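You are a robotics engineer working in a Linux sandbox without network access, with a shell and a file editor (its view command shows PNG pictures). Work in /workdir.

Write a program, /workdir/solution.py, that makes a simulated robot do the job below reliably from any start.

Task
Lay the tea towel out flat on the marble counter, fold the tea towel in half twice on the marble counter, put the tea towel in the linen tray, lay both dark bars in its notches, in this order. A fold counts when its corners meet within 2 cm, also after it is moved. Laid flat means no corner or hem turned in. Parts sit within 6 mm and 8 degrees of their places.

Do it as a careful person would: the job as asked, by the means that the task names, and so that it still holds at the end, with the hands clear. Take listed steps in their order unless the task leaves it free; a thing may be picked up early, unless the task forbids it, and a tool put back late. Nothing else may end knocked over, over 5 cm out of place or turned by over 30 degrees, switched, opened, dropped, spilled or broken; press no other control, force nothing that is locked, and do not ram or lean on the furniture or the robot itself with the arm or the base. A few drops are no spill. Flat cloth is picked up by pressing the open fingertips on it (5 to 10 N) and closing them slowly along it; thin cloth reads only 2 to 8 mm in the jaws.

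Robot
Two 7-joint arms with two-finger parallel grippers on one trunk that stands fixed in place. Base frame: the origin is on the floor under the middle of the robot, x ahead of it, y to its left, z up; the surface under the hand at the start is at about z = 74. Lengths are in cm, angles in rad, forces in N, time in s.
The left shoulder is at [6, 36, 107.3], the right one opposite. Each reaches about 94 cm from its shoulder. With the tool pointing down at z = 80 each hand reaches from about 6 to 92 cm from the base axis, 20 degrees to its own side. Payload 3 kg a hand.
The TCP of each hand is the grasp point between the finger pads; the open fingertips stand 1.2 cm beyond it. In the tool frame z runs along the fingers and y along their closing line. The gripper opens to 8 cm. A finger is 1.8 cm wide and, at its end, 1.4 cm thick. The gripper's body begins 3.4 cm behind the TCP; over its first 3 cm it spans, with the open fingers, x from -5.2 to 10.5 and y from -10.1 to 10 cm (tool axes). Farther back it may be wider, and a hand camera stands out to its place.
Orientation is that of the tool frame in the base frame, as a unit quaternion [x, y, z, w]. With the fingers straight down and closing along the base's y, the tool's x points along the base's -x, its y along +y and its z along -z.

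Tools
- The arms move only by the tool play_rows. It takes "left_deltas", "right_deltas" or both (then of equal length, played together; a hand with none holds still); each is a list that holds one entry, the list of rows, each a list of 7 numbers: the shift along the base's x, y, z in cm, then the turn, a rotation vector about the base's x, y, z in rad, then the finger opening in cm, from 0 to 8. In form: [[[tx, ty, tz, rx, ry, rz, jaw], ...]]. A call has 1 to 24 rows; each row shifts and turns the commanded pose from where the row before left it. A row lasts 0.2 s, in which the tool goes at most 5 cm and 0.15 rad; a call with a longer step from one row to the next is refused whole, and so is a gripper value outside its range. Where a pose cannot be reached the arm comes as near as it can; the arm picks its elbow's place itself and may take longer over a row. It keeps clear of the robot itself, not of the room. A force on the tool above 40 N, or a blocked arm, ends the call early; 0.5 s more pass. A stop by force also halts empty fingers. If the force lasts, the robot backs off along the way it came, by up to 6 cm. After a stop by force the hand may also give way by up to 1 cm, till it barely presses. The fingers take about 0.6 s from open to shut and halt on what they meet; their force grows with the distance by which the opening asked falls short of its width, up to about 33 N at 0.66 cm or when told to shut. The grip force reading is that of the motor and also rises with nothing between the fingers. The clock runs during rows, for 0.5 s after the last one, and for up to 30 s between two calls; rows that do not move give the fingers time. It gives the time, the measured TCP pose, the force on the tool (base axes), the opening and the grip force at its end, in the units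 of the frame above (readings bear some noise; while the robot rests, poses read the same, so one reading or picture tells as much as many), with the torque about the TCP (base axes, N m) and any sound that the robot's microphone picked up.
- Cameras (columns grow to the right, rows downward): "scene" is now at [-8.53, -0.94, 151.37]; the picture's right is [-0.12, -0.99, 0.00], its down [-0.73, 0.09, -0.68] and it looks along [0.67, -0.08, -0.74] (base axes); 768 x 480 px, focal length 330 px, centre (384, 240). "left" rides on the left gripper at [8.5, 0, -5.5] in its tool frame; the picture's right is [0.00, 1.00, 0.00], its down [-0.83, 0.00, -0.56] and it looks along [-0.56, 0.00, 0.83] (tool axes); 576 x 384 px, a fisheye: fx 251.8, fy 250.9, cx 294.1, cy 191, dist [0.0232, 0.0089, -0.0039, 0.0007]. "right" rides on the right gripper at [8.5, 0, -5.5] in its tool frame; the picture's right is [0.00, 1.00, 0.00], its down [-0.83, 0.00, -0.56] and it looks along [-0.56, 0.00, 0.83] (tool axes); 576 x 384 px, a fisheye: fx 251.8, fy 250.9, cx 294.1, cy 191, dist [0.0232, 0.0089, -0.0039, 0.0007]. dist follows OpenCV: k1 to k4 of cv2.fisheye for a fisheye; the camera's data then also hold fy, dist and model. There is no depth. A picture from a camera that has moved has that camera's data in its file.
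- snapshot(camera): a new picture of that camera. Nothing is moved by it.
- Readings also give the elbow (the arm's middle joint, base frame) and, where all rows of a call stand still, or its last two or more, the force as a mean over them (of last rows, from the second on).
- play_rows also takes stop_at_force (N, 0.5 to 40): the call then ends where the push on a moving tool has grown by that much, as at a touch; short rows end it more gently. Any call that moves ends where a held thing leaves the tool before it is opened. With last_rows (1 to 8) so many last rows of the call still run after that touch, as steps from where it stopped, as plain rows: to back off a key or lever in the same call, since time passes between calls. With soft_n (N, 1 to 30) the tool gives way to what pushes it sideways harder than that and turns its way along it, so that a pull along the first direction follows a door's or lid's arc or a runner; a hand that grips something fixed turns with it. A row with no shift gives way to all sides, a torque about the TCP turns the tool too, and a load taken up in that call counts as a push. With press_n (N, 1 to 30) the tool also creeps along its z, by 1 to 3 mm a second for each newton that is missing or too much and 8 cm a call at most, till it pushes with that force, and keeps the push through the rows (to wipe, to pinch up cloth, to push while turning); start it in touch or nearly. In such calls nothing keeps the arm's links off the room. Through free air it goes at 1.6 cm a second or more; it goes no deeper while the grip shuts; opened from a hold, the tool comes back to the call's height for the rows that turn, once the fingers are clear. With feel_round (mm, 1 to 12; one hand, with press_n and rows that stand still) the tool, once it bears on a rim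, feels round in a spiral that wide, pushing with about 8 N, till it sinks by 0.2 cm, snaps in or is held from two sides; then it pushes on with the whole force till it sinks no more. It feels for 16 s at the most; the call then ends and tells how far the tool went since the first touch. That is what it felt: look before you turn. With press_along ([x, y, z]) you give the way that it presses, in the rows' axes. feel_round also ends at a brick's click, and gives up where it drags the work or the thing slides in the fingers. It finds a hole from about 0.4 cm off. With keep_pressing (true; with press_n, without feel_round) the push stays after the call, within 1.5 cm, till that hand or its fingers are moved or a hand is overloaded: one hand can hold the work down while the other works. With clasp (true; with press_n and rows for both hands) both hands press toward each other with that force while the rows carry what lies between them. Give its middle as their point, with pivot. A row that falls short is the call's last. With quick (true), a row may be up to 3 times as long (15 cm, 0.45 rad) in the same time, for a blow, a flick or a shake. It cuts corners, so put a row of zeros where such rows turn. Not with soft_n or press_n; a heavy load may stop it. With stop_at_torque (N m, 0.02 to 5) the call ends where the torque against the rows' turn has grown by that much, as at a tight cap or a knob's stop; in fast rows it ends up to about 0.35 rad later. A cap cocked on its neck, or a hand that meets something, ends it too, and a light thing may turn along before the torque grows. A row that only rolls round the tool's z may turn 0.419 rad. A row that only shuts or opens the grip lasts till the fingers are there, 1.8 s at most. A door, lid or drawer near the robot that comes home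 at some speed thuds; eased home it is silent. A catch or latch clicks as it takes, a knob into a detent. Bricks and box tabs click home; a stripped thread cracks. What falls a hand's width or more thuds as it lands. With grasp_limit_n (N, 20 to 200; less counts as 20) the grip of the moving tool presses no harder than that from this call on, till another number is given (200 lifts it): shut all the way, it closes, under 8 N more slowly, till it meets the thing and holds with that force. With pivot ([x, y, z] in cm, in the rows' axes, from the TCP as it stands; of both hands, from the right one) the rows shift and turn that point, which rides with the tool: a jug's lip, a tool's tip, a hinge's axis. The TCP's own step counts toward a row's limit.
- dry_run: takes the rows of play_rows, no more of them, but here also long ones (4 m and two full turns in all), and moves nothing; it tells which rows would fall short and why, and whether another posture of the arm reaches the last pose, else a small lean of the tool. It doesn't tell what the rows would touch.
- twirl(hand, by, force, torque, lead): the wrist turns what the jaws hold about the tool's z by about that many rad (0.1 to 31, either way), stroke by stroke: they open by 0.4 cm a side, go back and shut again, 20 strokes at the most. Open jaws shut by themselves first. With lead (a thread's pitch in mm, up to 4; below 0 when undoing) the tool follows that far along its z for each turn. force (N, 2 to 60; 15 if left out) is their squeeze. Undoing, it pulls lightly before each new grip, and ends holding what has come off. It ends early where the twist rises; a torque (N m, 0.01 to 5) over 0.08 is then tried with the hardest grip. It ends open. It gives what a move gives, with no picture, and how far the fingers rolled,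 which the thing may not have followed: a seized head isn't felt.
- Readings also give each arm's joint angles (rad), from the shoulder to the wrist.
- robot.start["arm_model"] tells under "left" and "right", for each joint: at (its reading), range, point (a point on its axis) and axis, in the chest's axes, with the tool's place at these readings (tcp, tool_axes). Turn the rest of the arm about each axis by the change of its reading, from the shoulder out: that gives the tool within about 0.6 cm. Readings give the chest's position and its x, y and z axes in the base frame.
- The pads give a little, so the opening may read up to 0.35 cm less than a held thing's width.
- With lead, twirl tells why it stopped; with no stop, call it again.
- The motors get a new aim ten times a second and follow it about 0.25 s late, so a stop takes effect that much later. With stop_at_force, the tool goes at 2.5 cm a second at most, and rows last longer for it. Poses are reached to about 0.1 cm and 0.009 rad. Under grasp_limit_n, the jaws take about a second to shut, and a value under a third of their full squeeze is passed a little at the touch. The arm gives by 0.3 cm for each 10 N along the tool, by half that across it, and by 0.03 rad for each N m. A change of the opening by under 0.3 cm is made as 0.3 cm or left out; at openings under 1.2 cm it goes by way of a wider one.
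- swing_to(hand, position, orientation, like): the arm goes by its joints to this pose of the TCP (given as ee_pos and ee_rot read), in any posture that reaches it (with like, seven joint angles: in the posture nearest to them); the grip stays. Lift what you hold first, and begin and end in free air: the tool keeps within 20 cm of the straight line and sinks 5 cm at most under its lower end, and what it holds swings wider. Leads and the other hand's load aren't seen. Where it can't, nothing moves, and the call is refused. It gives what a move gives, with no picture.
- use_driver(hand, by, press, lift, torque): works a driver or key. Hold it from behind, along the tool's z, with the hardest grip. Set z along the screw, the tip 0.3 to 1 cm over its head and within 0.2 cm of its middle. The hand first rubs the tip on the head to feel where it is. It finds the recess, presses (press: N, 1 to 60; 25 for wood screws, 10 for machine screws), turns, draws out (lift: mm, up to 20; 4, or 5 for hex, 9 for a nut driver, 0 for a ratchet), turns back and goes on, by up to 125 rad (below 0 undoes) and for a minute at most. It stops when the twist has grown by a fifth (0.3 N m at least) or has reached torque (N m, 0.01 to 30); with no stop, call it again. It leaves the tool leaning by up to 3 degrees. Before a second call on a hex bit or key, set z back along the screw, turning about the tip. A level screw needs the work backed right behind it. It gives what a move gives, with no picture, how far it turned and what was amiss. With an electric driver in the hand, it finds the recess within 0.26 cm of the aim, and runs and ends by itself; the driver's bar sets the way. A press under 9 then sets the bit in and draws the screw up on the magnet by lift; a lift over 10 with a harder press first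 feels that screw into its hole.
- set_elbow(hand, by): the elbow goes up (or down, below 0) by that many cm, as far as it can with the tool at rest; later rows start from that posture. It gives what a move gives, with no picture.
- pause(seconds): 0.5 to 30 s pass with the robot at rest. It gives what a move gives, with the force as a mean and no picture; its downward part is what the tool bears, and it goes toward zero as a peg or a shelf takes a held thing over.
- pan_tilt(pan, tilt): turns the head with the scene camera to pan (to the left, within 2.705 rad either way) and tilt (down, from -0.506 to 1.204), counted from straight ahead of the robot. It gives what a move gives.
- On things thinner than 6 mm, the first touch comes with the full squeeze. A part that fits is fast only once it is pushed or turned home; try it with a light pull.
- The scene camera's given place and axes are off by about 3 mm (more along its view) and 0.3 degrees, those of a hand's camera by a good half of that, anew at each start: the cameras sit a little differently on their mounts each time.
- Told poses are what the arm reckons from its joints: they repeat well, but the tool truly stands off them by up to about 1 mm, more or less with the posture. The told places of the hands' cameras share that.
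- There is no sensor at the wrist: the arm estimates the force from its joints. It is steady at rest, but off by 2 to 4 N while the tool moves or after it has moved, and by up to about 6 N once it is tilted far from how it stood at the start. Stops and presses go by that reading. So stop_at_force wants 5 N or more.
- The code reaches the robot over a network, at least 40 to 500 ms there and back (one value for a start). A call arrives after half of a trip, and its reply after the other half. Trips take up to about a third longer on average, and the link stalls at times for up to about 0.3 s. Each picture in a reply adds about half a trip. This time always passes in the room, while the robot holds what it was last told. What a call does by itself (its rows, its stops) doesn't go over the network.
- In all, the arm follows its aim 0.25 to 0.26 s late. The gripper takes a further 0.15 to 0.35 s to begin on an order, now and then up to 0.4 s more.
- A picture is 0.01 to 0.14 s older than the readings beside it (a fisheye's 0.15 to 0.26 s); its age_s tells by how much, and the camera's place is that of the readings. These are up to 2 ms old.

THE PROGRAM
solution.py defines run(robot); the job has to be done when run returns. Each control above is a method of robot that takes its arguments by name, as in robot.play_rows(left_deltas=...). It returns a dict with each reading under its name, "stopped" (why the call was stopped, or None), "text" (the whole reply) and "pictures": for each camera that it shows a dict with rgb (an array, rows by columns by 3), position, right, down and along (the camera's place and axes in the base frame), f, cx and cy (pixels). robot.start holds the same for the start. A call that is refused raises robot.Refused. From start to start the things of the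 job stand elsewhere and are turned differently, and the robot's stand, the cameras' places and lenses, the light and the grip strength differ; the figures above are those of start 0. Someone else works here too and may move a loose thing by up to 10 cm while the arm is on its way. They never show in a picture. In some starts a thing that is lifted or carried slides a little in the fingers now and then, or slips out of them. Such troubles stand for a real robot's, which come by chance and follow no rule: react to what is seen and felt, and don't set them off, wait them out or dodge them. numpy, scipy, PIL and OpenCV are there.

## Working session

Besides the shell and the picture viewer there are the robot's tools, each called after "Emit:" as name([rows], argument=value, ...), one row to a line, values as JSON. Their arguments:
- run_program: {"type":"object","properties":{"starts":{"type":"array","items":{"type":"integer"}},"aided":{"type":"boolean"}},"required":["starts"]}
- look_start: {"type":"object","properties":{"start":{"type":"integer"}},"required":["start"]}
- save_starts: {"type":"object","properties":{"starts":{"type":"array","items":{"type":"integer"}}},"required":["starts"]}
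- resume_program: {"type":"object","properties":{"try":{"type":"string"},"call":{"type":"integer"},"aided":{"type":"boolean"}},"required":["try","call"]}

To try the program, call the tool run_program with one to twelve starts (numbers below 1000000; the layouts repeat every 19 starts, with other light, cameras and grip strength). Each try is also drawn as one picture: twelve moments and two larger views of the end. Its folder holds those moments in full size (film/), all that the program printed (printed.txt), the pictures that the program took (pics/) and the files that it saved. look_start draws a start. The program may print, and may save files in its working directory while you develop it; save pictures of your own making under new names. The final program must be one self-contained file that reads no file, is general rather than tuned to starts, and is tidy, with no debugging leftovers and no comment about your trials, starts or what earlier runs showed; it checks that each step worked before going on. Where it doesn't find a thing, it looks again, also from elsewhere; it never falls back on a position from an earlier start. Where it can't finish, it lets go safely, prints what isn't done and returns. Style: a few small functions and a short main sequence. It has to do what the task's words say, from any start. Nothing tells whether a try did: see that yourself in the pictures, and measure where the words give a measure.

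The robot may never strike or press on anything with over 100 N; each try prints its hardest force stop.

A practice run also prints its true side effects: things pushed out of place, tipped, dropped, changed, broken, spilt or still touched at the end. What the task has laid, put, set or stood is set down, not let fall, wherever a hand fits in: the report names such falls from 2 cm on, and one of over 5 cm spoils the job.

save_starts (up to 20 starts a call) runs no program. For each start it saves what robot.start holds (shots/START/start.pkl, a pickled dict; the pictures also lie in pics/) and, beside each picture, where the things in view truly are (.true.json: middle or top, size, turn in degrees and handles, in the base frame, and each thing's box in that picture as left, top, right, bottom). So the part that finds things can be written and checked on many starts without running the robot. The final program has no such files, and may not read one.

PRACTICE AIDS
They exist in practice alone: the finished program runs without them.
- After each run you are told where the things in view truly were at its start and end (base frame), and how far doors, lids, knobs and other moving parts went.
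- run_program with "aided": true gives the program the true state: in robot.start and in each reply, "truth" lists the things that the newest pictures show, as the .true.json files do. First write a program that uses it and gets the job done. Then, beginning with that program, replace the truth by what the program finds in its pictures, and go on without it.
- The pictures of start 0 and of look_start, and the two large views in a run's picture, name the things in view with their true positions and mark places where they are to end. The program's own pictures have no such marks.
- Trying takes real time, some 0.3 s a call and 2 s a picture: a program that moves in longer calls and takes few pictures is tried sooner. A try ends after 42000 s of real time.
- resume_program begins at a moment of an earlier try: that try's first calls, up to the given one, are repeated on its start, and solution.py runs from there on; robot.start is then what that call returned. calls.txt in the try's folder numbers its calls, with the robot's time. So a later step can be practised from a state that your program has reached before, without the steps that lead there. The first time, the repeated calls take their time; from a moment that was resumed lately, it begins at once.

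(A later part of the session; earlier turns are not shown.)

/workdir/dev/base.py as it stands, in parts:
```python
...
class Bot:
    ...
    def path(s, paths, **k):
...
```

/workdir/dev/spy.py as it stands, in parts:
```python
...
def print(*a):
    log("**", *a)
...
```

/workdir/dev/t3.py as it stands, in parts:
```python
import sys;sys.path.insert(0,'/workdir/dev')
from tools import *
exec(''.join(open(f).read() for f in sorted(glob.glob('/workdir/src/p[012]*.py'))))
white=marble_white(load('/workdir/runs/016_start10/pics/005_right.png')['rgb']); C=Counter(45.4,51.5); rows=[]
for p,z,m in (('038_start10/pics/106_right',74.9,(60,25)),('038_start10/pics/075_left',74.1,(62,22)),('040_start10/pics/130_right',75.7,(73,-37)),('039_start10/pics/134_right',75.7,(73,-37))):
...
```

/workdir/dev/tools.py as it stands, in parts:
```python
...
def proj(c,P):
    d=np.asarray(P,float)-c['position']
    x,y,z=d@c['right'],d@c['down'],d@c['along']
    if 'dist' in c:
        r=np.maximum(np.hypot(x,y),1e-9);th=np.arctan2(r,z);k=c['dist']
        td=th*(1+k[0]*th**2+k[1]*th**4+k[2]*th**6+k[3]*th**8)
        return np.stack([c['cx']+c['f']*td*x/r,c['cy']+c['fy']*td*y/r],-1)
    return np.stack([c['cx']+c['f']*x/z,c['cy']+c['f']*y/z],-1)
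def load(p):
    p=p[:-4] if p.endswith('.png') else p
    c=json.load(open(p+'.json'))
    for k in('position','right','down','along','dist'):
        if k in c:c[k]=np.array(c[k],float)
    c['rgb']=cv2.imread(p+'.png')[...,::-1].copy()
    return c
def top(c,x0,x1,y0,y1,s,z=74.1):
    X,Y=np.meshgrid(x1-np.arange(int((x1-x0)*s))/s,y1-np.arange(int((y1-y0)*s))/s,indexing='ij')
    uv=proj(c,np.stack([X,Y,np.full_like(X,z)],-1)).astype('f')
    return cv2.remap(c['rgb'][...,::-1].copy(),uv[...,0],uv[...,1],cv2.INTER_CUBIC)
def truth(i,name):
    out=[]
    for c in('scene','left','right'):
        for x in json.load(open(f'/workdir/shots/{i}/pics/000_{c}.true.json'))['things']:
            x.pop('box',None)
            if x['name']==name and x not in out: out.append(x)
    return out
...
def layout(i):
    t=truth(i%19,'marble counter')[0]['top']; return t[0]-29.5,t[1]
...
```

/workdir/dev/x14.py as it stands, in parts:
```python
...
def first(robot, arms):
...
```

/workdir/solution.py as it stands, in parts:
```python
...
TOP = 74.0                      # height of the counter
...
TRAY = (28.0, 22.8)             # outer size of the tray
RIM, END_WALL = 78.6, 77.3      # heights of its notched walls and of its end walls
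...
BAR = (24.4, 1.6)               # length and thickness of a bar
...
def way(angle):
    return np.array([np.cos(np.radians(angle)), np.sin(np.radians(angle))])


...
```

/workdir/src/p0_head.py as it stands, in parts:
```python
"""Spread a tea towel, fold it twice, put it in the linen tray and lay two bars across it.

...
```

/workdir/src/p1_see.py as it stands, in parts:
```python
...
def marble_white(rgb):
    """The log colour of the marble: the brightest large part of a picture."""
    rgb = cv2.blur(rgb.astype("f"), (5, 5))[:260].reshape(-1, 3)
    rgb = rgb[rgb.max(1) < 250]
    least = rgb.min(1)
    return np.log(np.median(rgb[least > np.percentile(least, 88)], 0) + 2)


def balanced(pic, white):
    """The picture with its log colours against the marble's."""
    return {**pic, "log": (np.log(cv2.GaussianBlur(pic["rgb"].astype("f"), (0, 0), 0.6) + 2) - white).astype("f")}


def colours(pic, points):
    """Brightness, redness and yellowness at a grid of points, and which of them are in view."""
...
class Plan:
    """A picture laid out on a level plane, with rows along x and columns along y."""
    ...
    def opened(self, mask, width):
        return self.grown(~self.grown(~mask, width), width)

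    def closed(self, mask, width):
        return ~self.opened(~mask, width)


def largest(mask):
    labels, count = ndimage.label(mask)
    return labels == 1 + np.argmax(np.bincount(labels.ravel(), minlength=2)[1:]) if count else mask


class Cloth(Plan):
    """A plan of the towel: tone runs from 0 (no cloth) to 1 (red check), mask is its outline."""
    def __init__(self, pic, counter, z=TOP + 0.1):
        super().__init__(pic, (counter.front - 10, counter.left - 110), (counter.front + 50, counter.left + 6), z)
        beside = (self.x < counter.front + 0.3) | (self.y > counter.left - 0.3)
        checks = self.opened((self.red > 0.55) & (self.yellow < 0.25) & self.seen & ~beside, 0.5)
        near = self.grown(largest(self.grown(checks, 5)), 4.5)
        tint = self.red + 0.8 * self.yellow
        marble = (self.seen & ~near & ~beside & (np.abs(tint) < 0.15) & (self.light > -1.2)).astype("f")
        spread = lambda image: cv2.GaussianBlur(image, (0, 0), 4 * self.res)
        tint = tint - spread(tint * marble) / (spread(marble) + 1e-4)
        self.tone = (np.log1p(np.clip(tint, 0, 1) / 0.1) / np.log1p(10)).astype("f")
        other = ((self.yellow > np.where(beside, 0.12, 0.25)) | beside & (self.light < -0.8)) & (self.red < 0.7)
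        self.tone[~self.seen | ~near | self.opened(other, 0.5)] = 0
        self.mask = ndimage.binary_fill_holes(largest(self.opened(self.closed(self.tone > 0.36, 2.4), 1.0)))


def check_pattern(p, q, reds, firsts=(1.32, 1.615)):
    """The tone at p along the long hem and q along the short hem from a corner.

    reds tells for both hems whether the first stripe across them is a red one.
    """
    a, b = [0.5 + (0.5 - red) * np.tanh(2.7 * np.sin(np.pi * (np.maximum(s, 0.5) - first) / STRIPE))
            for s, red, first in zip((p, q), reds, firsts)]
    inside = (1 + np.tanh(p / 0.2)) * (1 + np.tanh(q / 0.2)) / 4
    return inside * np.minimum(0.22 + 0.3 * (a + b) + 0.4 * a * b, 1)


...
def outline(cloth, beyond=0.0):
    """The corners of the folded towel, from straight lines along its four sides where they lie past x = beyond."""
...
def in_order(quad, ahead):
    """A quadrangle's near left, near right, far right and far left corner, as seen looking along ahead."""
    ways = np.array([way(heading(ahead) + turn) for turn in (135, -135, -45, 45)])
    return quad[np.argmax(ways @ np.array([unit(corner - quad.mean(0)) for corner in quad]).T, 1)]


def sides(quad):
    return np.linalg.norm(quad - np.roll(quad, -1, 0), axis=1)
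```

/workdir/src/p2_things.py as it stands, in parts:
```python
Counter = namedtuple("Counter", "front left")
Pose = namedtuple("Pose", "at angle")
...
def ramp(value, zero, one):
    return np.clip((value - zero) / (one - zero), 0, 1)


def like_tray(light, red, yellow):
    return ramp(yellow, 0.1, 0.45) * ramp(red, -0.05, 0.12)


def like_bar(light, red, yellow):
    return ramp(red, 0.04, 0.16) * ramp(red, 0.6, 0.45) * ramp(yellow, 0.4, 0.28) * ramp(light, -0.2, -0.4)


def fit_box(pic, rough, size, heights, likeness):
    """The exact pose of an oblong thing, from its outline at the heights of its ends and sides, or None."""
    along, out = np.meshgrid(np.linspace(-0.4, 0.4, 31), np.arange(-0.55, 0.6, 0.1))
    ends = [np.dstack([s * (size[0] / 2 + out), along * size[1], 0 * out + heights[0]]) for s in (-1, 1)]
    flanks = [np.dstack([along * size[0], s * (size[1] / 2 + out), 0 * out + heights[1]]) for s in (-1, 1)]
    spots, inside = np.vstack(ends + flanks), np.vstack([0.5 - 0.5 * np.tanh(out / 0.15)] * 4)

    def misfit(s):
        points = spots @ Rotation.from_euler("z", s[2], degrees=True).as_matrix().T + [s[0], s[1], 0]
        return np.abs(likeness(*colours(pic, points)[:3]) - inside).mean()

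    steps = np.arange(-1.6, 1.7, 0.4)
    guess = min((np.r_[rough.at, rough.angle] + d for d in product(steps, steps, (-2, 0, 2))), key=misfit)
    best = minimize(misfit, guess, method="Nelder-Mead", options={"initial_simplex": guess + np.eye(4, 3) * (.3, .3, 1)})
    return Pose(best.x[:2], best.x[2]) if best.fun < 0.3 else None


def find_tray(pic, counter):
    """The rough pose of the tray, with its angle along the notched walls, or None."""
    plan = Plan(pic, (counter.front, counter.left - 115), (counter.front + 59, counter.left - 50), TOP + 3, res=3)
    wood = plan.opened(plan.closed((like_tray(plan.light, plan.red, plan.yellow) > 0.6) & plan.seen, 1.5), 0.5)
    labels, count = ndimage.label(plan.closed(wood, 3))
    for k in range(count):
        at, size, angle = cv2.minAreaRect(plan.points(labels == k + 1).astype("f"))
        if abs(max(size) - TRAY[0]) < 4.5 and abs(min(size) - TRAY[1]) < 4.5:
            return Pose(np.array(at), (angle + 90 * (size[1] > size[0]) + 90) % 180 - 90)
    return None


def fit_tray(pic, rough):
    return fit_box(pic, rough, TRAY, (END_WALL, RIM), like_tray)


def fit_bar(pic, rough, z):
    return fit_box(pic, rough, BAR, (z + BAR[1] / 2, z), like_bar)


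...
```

View /workdir/v/a.png

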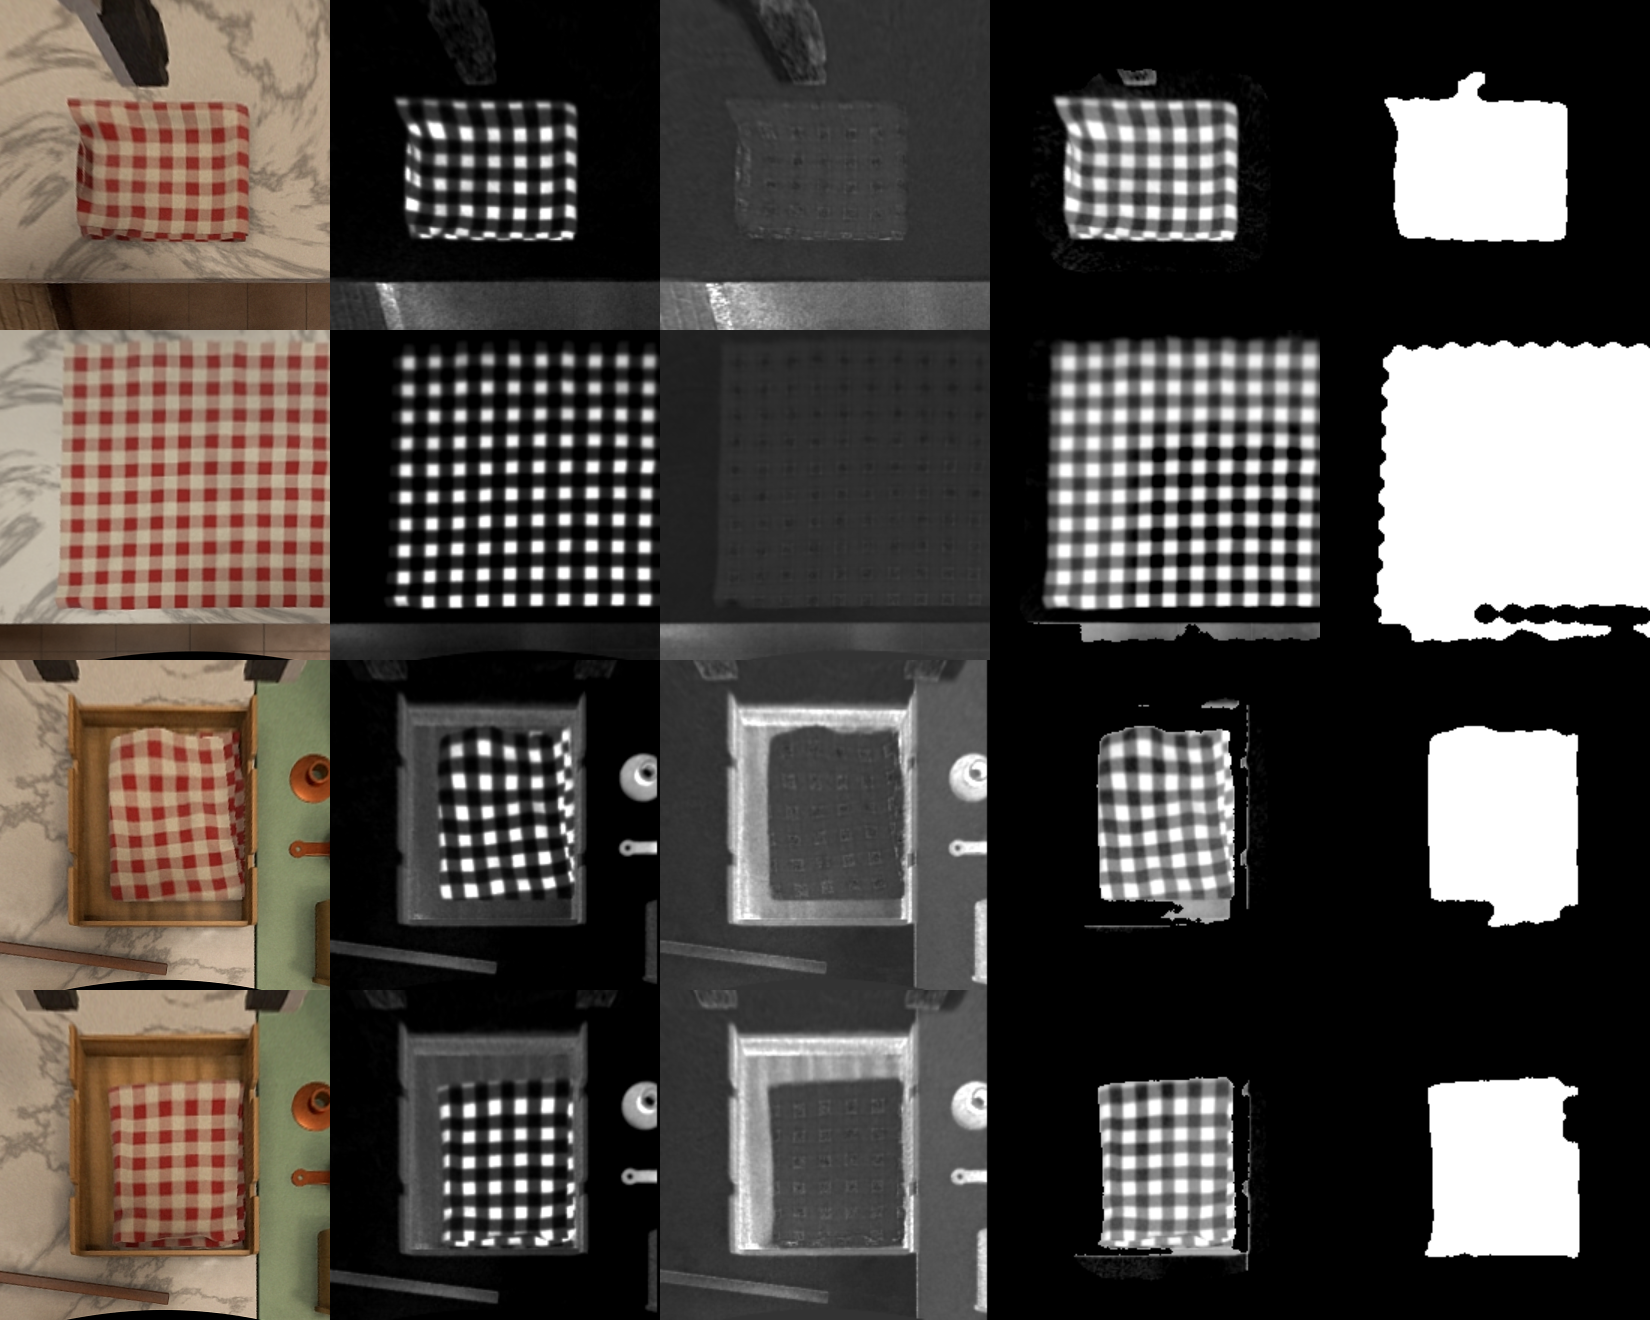

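```bash
cd /workdir; cat > dev/t4.py <<'E'
import sys;sys.path.insert(0,'/workdir/dev')
from tools import *
exec(''.join(open(f).read() for f in sorted(glob.glob('/workdir/src/p[012]*.py'))))
def edge(pic,xs,ys,z):
    P=np.dstack(np.broadcast_arrays(xs[None],ys[:,None],z)); l,r,y,_=colours(pic,P); w=y.mean(0); lo,hi=np.sort([w[:5].mean(),w[-5:].mean()])
    k=np.argmax(np.abs(np.gradient(cv2.GaussianBlur(w[None],(0,0),2)[0]))[4:-4])+4; return xs[k]
R=[]
for p in sorted(glob.glob('/workdir/runs/014_start*/pics/005_right.png')):
    s=int(p.split('start')[1].split('/')[0]); F,cy=layout(s); c=load(p); pic=balanced(c,marble_white(c['rgb'])); tx,ty=truth(s,'linen tray')[1]['centre'][:2]; cx,_,cz=c['position']
    far=edge(pic,tx+14+np.arange(-2.5,2.5,.04),ty+np.arange(0,8,.2),77.3); near=edge(pic,tx-14+np.arange(-1.5,1.5,.04),ty+np.arange(-8,8,.2),74)
    R.append([far-tx-14,near-tx+14,cz-(cz-77.3)*(tx+14-cx)/(far-cx)])
print(np.round(R,2),np.mean(R,0))
white=marble_white(load('/workdir/runs/016_start10/pics/005_right.png')['rgb'])
c=load('/workdir/runs/039_start10/pics/134_right'); pic=balanced(c,white)
for name,(x0,x1,y0,y1) in dict(cloth=(64,80,-44,-33),woodfar=(84,86,-45,-30),woodleft=(62,84,-28.3,-27),woodnear=(59.7,60.2,-45,-30)).items():
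    pl=Plan(pic,(x0,y0),(x1,y1),75.5); print(name,[np.percentile(a,(1,50,99)).round(2).tolist() for a in (pl.light+pl.red,pl.red,pl.yellow)])
cv2.imwrite('/workdir/v/a.png',np.hstack([top(c,56,92,-52,-22,22,78.6),top(load('/workdir/runs/008_start2/pics/200_right'),51,87,-57,-27,22,78.6)]))
E
python dev/t4.py
```

```text
[[-7.000e-01  1.400e-01  7.669e+01]
 [-8.600e-01  2.600e-01  7.654e+01]
 [-8.200e-01  2.000e-02  7.659e+01]
 [-7.800e-01  6.000e-02  7.662e+01]
 [-1.460e+00 -1.400e-01  7.603e+01]
 [-1.060e+00  1.800e-01  7.639e+01]
 [-1.340e+00 -1.800e-01  7.614e+01]
 [-6.600e-01  2.200e-01  7.672e+01]
 [-1.140e+00  1.000e-01  7.631e+01]
 [-4.600e-01  3.000e-01  7.690e+01]
 [-1.060e+00 -2.000e-02  7.637e+01]
 [-1.020e+00  2.000e-02  7.640e+01]] [-0.94666667  0.08       76.47590042]
cloth [[-0.38, -0.01, 0.17], [0.01, 0.21, 1.24], [0.03, 0.07, 0.14]]
woodfar [[-0.45, -0.13, 0.01], [0.22, 0.25, 0.28], [0.35, 0.43, 0.52]]
woodleft [[-0.72, -0.26, -0.15], [0.23, 0.26, 0.35], [0.36, 0.42, 0.65]]
woodnear [[-0.44, -0.14, 0.11], [0.17, 0.21, 0.26], [0.21, 0.29, 0.39]]
```

View /workdir/v/a.png

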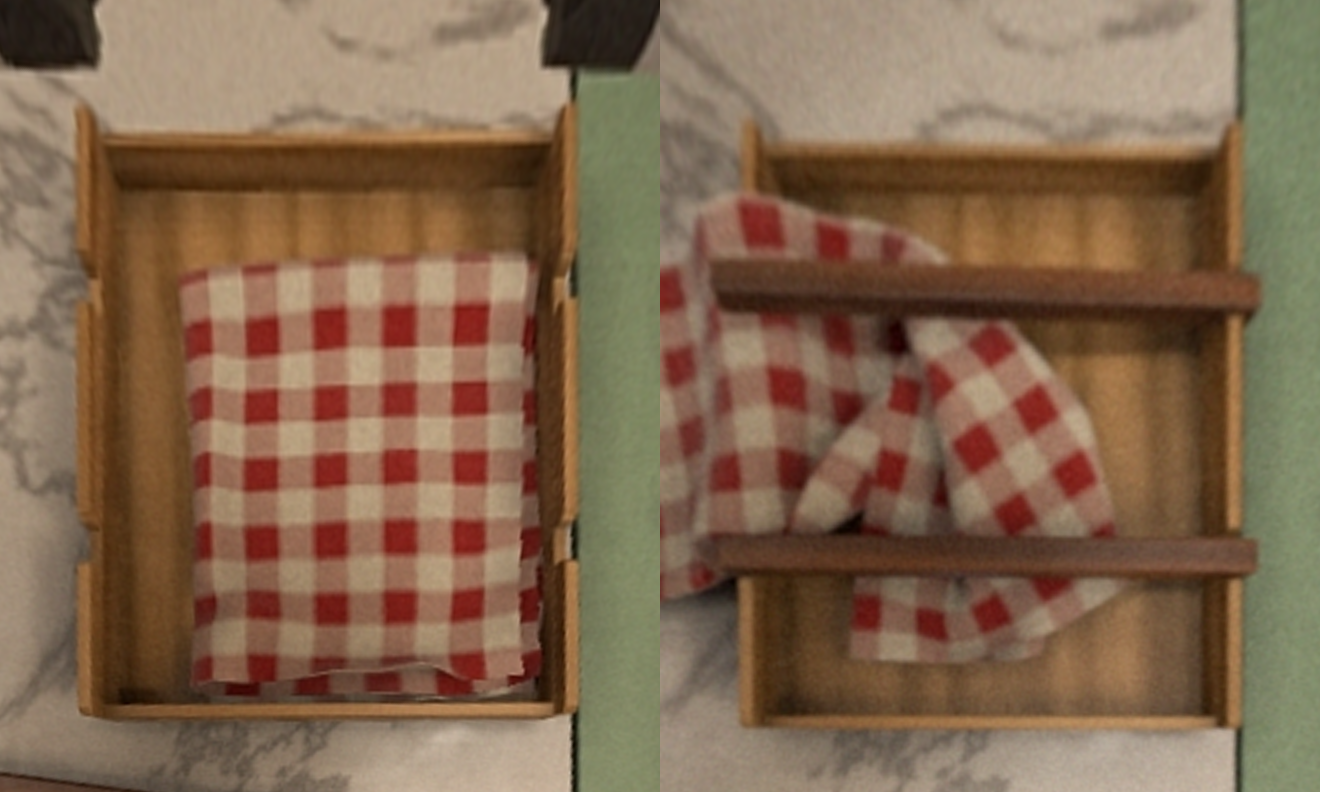

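```bash
cd /workdir; python - <<'E'
p='src/p2_things.py'; s=open(p).read()
s=s.replace("return ramp(yellow, 0.1, 0.45) * ramp(red, -0.05, 0.12)","return ramp(yellow, 0.03, 0.25) * ramp(red, -0.1, 0.05)")
s=s.replace("plan.closed((like_tray(plan.light, plan.red, plan.yellow) > 0.6) & plan.seen, 1.5)","plan.closed((plan.yellow > 0.25) & (plan.red > 0.08) & plan.seen, 1.5)")
open(p,'w').write(s)
p='src/p1_see.py'; s=open(p).read()
old=s[s.index("        other = ((self.yellow"):s.index("def check_pattern")]
new='''        dull = self.light + self.red < np.where(beside, -0.5, -1.0)
        other = ((self.yellow > np.where(beside, 0.14, 0.2)) | dull) & (self.red < 0.7)
        self.tone[~self.seen | ~near | self.opened(other, 0.3)] = 0
        body = self.opened((self.tone > 0.36) & ~beside, 0.5)
        self.mask = ndimage.binary_fill_holes(largest(self.opened(self.closed(body, 2.4), 1.0)))


'''
s=s.replace(old,new); open(p,'w').write(s)
E
python dev/t_tray.py | head -12 | cut -c1-50; python dev/t2.py | grep -v "^ \|^$" | tail -7 | cut -c1-260; python dev/t3.py | tail -2; sed -n 1,40p dev/t_corner.py
```

```text
0 [ 0.  -1.2  0. ] [-0.99  0.4  -0.07] [[0.0, -0.0
1 [ 0.2 -1.5  0. ] [-0.86  0.26 -0.37] [[0.2, -0.2
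11 None None [[-0.1, -0.1, 82.3], [-0.1, -0.1, 90.
13 None None [[-0.1, 0.1, 89.4], [-0.1, 0.1, 90.2]
14 None None [[-0.3, 0.4, 89.2], [-0.2, 0.3, 86.4]
15 None None [[0.1, 0.1, 89.1], [0.0, 0.1, 84.3]] 
2 None None [[-0.3, -0.0, 88.8], [-0.3, 0.2, 84.4]
3 None None [[0.1, -0.1, 100.8], [0.1, -0.1, 88.4]
4 None None [[0.0, 0.0, 92.3], [-0.0, 0.1, 89.6]] 
7 [-0.  -1.3  0. ] [-0.87  0.33 -0.36] [[0.2, -0.0
8 None None [[-0.1, 0.1, 89.1], [-0.1, 0.2, 85.7]]
9 [-0.1 -1.3  0. ] [-1.09  0.36  0.07] [[-0.1, 0.0
038_start10/pics/106_right.png [ 39.  12. 102.] [[50.1, 36.6], [49.7, 13.9], [68.3, 13.9], [68.9, 38.2]] [22.7 18.6 24.3 18.9] None
038_start10/pics/130_right.png [ 57. -37. 105.] [[60.5, -31.2], [61.0, -47.9], [84.3, -47.4], [83.1, -29.3]] [16.7 23.4 18.1 22.7] Pose(at=array([ 73.35465504, -36.91514054]), angle=np.float64(0.02368811785752675))
039_start10/pics/107_right.png [ 39.  12. 102.] [[50.1, 36.6], [49.7, 13.9], [68.3, 13.9], [68.8, 38.0]] [22.7 18.6 24.1 18.8] None
039_start10/pics/123_left.png [ 45.  40. 110.] [[66.7, -20.2], [71.2, -38.6], [83.6, -31.1], [77.9, -11.5]] [18.9 14.5 20.4 14.2] None
039_start10/pics/134_right.png [ 57. -37. 106.] [[60.6, -29.9], [60.6, -47.8], [83.3, -47.3], [82.3, -29.5]] [17.9 22.7 17.8 21.7] Pose(at=array([ 73.41351313, -36.86178275]), angle=np.float64(0.25123835659161675))
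040_start10/pics/108_right.png [ 39.  12. 102.] [[50.1, 36.6], [49.7, 13.9], [68.3, 13.9], [68.8, 38.2]] [22.7 18.7 24.3 18.8] None
040_start10/pics/130_right.png [ 57. -37. 105.] [[63.2, -29.7], [59.7, -47.4], [85.5, -47.8], [86.2, -29.4]] [18.1 25.9 18.4 23.1] Pose(at=array([ 73.31194443, -36.67312318]), angle=np.float64(0.11489225555806173))
/workdir/runs/008_start2/pics/164_right.png [ 54.   -42.06 107.48] Pose(at=array([ 68.73332977, -41.66666794]), angle=0.0) Pose(at=array([ 68.16049639, -42.14252191]), angle=np.float64(0.09892299164633789)) [Pose(at=array([ 50.48150855, -39.11425361]), angle=np.float64(88.75403118696747))] [Pose(at=array([ 50.12459825, -37.31179417]), angle=np.float64(88.80604758939855))]
/workdir/runs/008_start2/pics/200_right.png [ 54.02 -42.01 107.48] Pose(at=array([ 68.3999939, -42.       ]), angle=0.0) Pose(at=array([ 67.79341949, -42.14846905]), angle=np.float64(0.02345443889017622)) [Pose(at=array([ 74.45396701, -40.61385096]), angle=np.float64(84.97383331270392)), Pose(at=array([ 62.48381242, -41.65032799]), angle=np.float64(86.05304524660235))] [Pose(at=array([ 76.3730022 , -43.33925982]), angle=np.float64(87.84604703970479)), Pose(at=array([ 63.3693645 , -43.21192397]), angle=np.float64(85.39260563087961))]
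import sys,time;sys.path.insert(0,'/workdir/dev')
from tools import *
for f in ('p0_head','p1_see','p2_things'): exec(open(f'/workdir/src/{f}.py').read())
def get(spec):
    p=picpath(spec); c=load(p); F,cy=layout(int(spec.split('.')[1]))
    return balanced(c,marble_white(survey_white(spec,p[:-4].split('_')[-1]))),Counter(F-.3,cy+50.5)
def draw(c,plan,cs,T,tag,raw=True):
    im=cv2.applyColorMap((plan.tone*255).astype('u1'),cv2.COLORMAP_BONE)
    if raw:
        uv=proj(c,np.stack([plan.x,plan.y,0*plan.x+74.1],-1)).astype('f'); im=cv2.remap(c['rgb'][...,::-1].copy(),uv[...,0],uv[...,1],1)
    P=lambda p:tuple(np.round((p[:2]-plan.low)*plan.res).astype(int)[::-1].tolist())
    for k in cs:
        cv2.line(im,P(k.at),P(k.at+5*k.long),(0,255,0),1);cv2.line(im,P(k.at),P(k.at+3*k.short),(255,0,0),1)
    for t in T: cv2.circle(im,P(t),5,(255,255,0) if t[2]<74.5 else (255,0,255),1)
    im=im[::-1,::-1].copy()
    for k in cs:
        x,y=P(k.at); cv2.putText(im,f'{k.reds[0]}{k.reds[1]} {k.misfit*100:.0f}',(im.shape[1]-x-14,im.shape[0]-y+16),0,.38,(0,255,255),1)
    cv2.putText(im,tag,(13,47),0,.4,(0,255,0),1)
    return im[35:-15,10:-60]
if __name__=='__main__':
    ims=[]
    for spec in sys.argv[2:]:
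        c,counter=get(spec); plan=Cloth(c,counter); cs=find_corners(plan,.11); T=true_corners(spec)
        for m in sys.argv[1]: ims.append(draw(c,plan,cs,T,spec,m=='r'))
    cv2.imwrite('/workdir/v/a.png',grid(ims,4))
```

View /workdir/v/a.png

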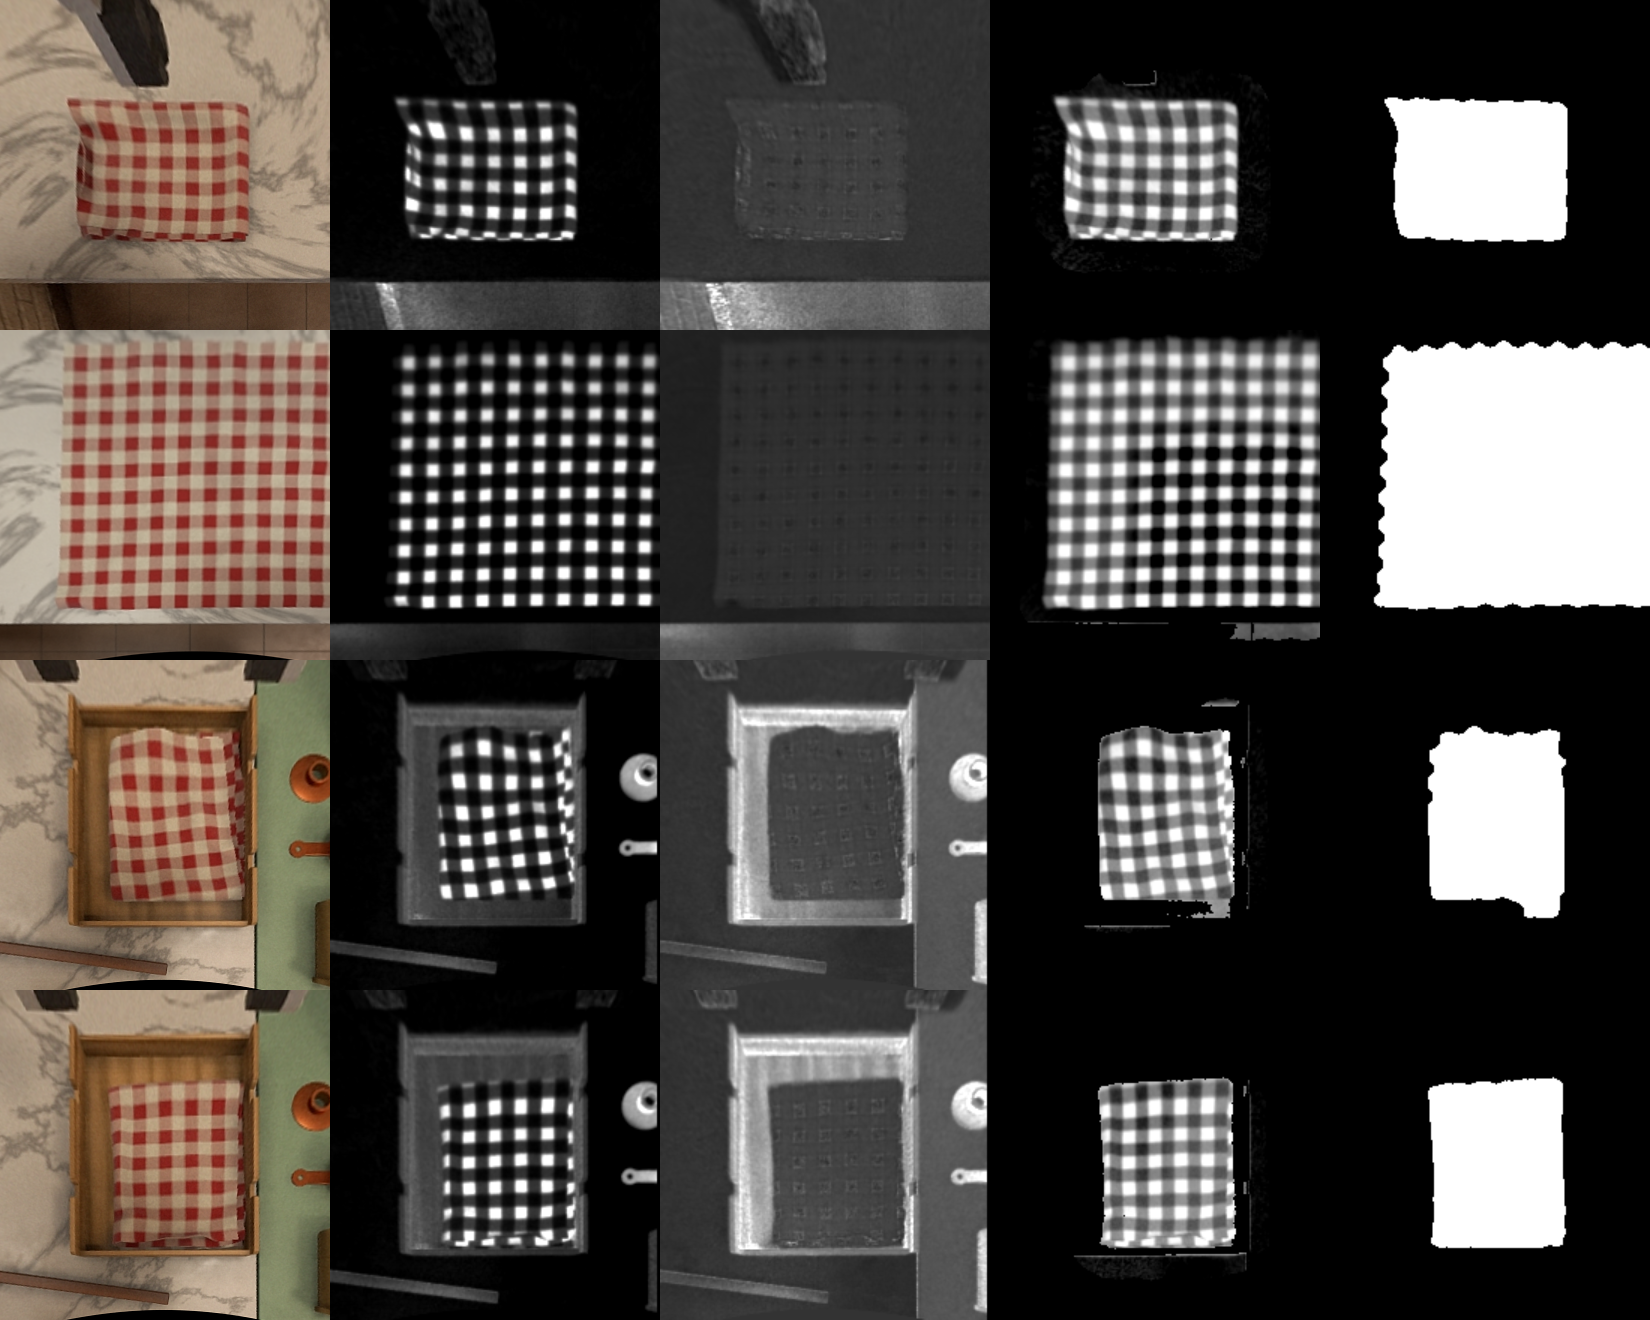

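```bash
cd /workdir; python - <<'E'
p='src/p1_see.py'; s=open(p).read()
s=s.replace("(self.tone > 0.36) & ~beside, 0.5)","(self.tone > 0.36) & (self.red > self.yellow) & ~beside, 0.5)")
open(p,'w').write(s)
p='src/p2_things.py'; s=open(p).read()
s=s[:s.index('def like_bar')]+'''def like_bar(light, red, yellow):
    return ramp(red, 0.04, 0.16) * ramp(red, 0.6, 0.45) * ramp(yellow, 0.4, 0.28) * ramp(light + red, -0.15, -0.3)


Box = namedtuple("Box", "size bottom end_top side_top likeness")
TRAY_BOX = Box(TRAY, TOP, END_WALL, RIM, like_tray)


def bar_box(bottom):
    return Box(BAR, bottom, bottom + BAR[1], bottom + BAR[1], like_bar)


def fit_box(pic, box, rough):
    """The exact pose of an oblong thing, from its outline against the background, or None."""
    along, out = np.meshgrid(np.linspace(-0.4, 0.4, 31), np.arange(-0.55, 0.6, 0.1))
    camera = [(pic["position"][:2] - rough.at) @ way(rough.angle + turn) for turn in (0, 90)]
    strips = []
    for axis, sign in product((0, 1), (-1, 1)):
        z = box.bottom if sign * camera[axis] > box.size[axis] / 2 else (box.end_top, box.side_top)[axis]
        level = [sign * (box.size[axis] / 2 + out), along * box.size[1 - axis]]
        strips.append(np.dstack([level[axis], level[1 - axis], np.full_like(out, z)]))
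    spots, inside = np.vstack(strips), np.vstack([0.5 - 0.5 * np.tanh(out / 0.15)] * 4)

    def misfit(s):
        points = spots @ Rotation.from_euler("z", s[2], degrees=True).as_matrix().T + [s[0], s[1], 0]
        return np.abs(box.likeness(*colours(pic, points)[:3]) - inside).mean()

    steps = np.arange(-1.6, 1.7, 0.4)
    guess = min((np.r_[rough.at, rough.angle] + d for d in product(steps, steps, (-2, 0, 2))), key=misfit)
    best = minimize(misfit, guess, method="Nelder-Mead", options={"initial_simplex": guess + np.eye(4, 3) * (.3, .3, 1)})
    return Pose(best.x[:2], best.x[2]) if best.fun < 0.3 else None


def find_boxes(pic, counter, box):
    """The poses of all oblong things of one kind on the right of the counter, the clearest first."""
    plan = Plan(pic, (counter.front - 4, counter.left - 125), (counter.front + 60, counter.left - 35),
                (box.bottom + box.side_top) / 2, res=3)
    alike = (box.likeness(plan.light, plan.red, plan.yellow) * plan.seen * (plan.x > counter.front + 0.2)).astype("f")
    outside = lambda points, angle: np.maximum(*[np.abs(points @ way(angle + 90 * k)) - box.size[k] / 2 for k in (0, 1)])
    offsets = np.moveaxis(np.mgrid[-20:20.01:1 / plan.res, -20:20.01:1 / plan.res], 0, -1)
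    angles, scores = np.arange(-45, 135, 3), []
    for out in (outside(offsets, angle) for angle in angles):
        core, flank = np.abs(out + 0.8) < 0.7, np.abs(out - 1) < 0.4
        scores.append(cv2.filter2D(alike, -1, (core / core.sum() - 0.6 * flank / flank.sum()).astype("f")))
    score, poses = np.max(scores, 0), []
    while score.max() > 0.5:
        i, j = np.unravel_index(score.argmax(), score.shape)
        rough = Pose(np.array([plan.x[i, j], plan.y[i, j]]), angles[np.argmax([s[i, j] for s in scores])])
        off = np.dstack([plan.x, plan.y]) - rough.at
        score[np.minimum(*[outside(off + s * way(rough.angle), rough.angle) for s in (-4, 4)]) < 1] = 0
        poses.append(fit_box(pic, box, rough))
    return [found for found in poses if found]
'''
open(p,'w').write(s)
E
cat > dev/t_tray.py <<'E'
import sys;sys.path.insert(0,'/workdir/dev')
from tools import *
exec(''.join(open(f).read() for f in sorted(glob.glob('/workdir/src/p[012]*.py'))))
S=lambda P,at=0:[np.round(np.r_[p.at-at,p.angle],2).tolist() for p in P]
for p in sorted(glob.glob('/workdir/runs/014_start*/pics/005_right.png')):
    s=int(p.split('start')[1].split('/')[0]); F,cy=layout(s); c=load(p); pic=balanced(c,marble_white(c['rgb'])); C=Counter(F,cy+50.5)
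    t=truth(s%19,'linen tray')[1]; bars=truth(s%19,'dark bar')
    print(s,S(find_boxes(pic,C,TRAY_BOX),t['centre'][:2]),[np.round(min((b.at-x['centre'][:2] for x in bars),key=np.linalg.norm),1).tolist() for b in find_boxes(pic,C,bar_box(74))])
for w,C,ps in (('runs/016_start10/pics/005_right',Counter(45.4,51.5),['038_start10/pics/130','039_start10/pics/134','040_start10/pics/130','033_start10/pics/122']),('shots/2/pics/000_right',Counter(40.4,46.5),['008_start2/pics/164','008_start2/pics/200'])):
    white=marble_white(load('/workdir/'+w)['rgb'])
    for p in ps:
        pic=balanced(load(f'/workdir/runs/{p}_right'),white); q=in_order(outline(Cloth(pic,C,75.7)),way(0)); print(p,S(find_boxes(pic,C,TRAY_BOX)),S(find_boxes(pic,C,bar_box(77.3))),sides(q).round(1))
E
time python dev/t_tray.py
```

```text
0 [[0.1, -0.19, 0.08]] [[0.1, -0.1], [-0.0, 0.0]]
1 [[0.15, -0.33, -0.24]] [[0.2, -0.2], [0.1, -0.1]]
11 [[0.0, -0.18, 0.27]] [[-0.0, -0.2], [-0.1, -0.1]]
13 [[-0.03, -0.09, 0.1]] [[-0.1, -0.0], [-0.2, 0.0]]
14 [[-0.24, 0.09, 0.06]] [[-0.3, 0.6], [-0.3, 0.2]]
15 [[0.15, -0.06, 0.09]] [[0.1, 0.1], [0.0, 0.1]]
2 [[-0.27, -0.07, -0.12]] [[-0.3, 0.1], [-0.3, 0.2]]
3 [[0.15, -0.33, -0.08]] [[0.1, -0.2], [0.0, -0.1]]
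4 [[0.03, -0.12, -0.02]] [[0.1, -0.1], [-0.0, -0.0]]
7 [[0.23, -0.23, -0.41]] [[0.2, -0.0], [0.1, 0.0], [5.3, -1.5]]
8 [[-0.05, -0.05, 0.09]] [[-0.1, 0.0], [-0.1, 0.1]]
9 [[-0.05, -0.26, 0.2]] [[-0.0, -0.3], [-0.1, -0.2]]
038_start10/pics/130 [[73.5, -36.92, 0.02]] [[55.77, -25.26, 82.49]] [17.3 20.5 18.1 23.5]
039_start10/pics/134 [[73.57, -36.86, 0.4]] [[55.36, -28.16, 82.38]] [17.9 22.7 17.8 21.7]
040_start10/pics/130 [[73.44, -36.67, 0.05]] [[55.31, -27.83, 82.15]] [18.  23.5 17.9 23.1]
033_start10/pics/122 [[73.51, -36.87, 0.01]] [[72.32, -45.2, 2.48]] [17.5 23.2 18.4 22.9]
008_start2/pics/164 [[68.17, -42.14, 0.07]] [[50.49, -39.14, 88.59], [66.97, -50.34, 2.29]] [29.5 23.1 21.8 23.7]
008_start2/pics/200 [[67.79, -42.15, -0.02]] [[62.53, -41.71, 85.98]] [33.5 21.6 23.2 23.8]
real	0m12.767s
user	0m12.875s
sys	0m0.092s
```

```bash
cd /workdir; python - <<'E'
p='src/p2_things.py'; s=open(p).read()
s=s.replace("* ramp(yellow, 0.4, 0.28) * ramp(light + red, -0.15, -0.3)","* ramp(red - yellow, -0.02, 0.04) * ramp(light + red, -0.15, -0.3)")
open(p,'w').write(s)
E
python dev/t_tray.py | cut -c1-150; python - <<'E'
import sys;sys.path.insert(0,'/workdir/dev')
from tools import *
exec(''.join(open(f).read() for f in sorted(glob.glob('/workdir/src/p[012]*.py'))))
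white=marble_white(load('/workdir/shots/2/pics/000_right.png')['rgb']); pic=balanced(load('/workdir/runs/008_start2/pics/200_right'),white)
pl=Plan(pic,(51,-57),(87,-27),78.1,res=10); g=lambda a:np.uint8(np.clip(a,0,1)[::-1,::-1]*255)
cv2.imwrite('/workdir/v/a.png',np.hstack([g(like_bar(pl.light,pl.red,pl.yellow)),g(pl.red*2),g(pl.red-pl.yellow+.5),g(pl.light+pl.red+1)]))
E
```

```text
0 [[0.1, -0.19, 0.08]] [[0.1, -0.0], [-0.0, -0.0]]
1 [[0.15, -0.33, -0.24]] [[0.2, -0.1], [0.1, -0.1]]
11 [[0.0, -0.18, 0.27]] [[-0.0, -0.2], [-0.1, -0.1]]
13 [[-0.03, -0.09, 0.1]] [[-0.0, -0.1], [-0.2, 0.0]]
14 [[-0.24, 0.09, 0.06]] [[-0.3, 0.6], [-0.3, 0.2]]
15 [[0.15, -0.06, 0.09]] [[0.2, -0.2], [0.0, 0.1]]
2 [[-0.27, -0.07, -0.12]] [[-0.3, 0.1], [-0.3, 0.2]]
3 [[0.15, -0.33, -0.08]] [[0.1, -0.2], [0.0, -0.1]]
4 [[0.03, -0.12, -0.02]] [[0.1, -0.1], [-0.0, -0.3]]
7 [[0.23, -0.23, -0.41]] [[0.2, 0.1], [0.1, 0.0]]
8 [[-0.05, -0.05, 0.09]] [[-0.1, 0.0], [-0.1, 0.1]]
9 [[-0.05, -0.26, 0.2]] [[-0.1, -0.2], [-0.0, -0.3]]
038_start10/pics/130 [[73.5, -36.92, 0.02]] [[55.37, -28.06, 82.12]] [17.3 20.5 18.1 23.5]
039_start10/pics/134 [[73.57, -36.86, 0.4]] [[55.74, -25.26, 82.79]] [17.9 22.7 17.8 21.7]
040_start10/pics/130 [[73.44, -36.67, 0.05]] [[55.31, -27.83, 82.12]] [18.  23.5 17.9 23.1]
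033_start10/pics/122 [[73.51, -36.87, 0.01]] [] [17.5 23.2 18.4 22.9]
008_start2/pics/164 [[68.17, -42.14, 0.07]] [[50.49, -39.14, 88.56]] [29.5 23.1 21.8 23.7]
008_start2/pics/200 [[67.79, -42.15, -0.02]] [[62.15, -41.53, 87.26]] [33.5 21.6 23.2 23.8]
```

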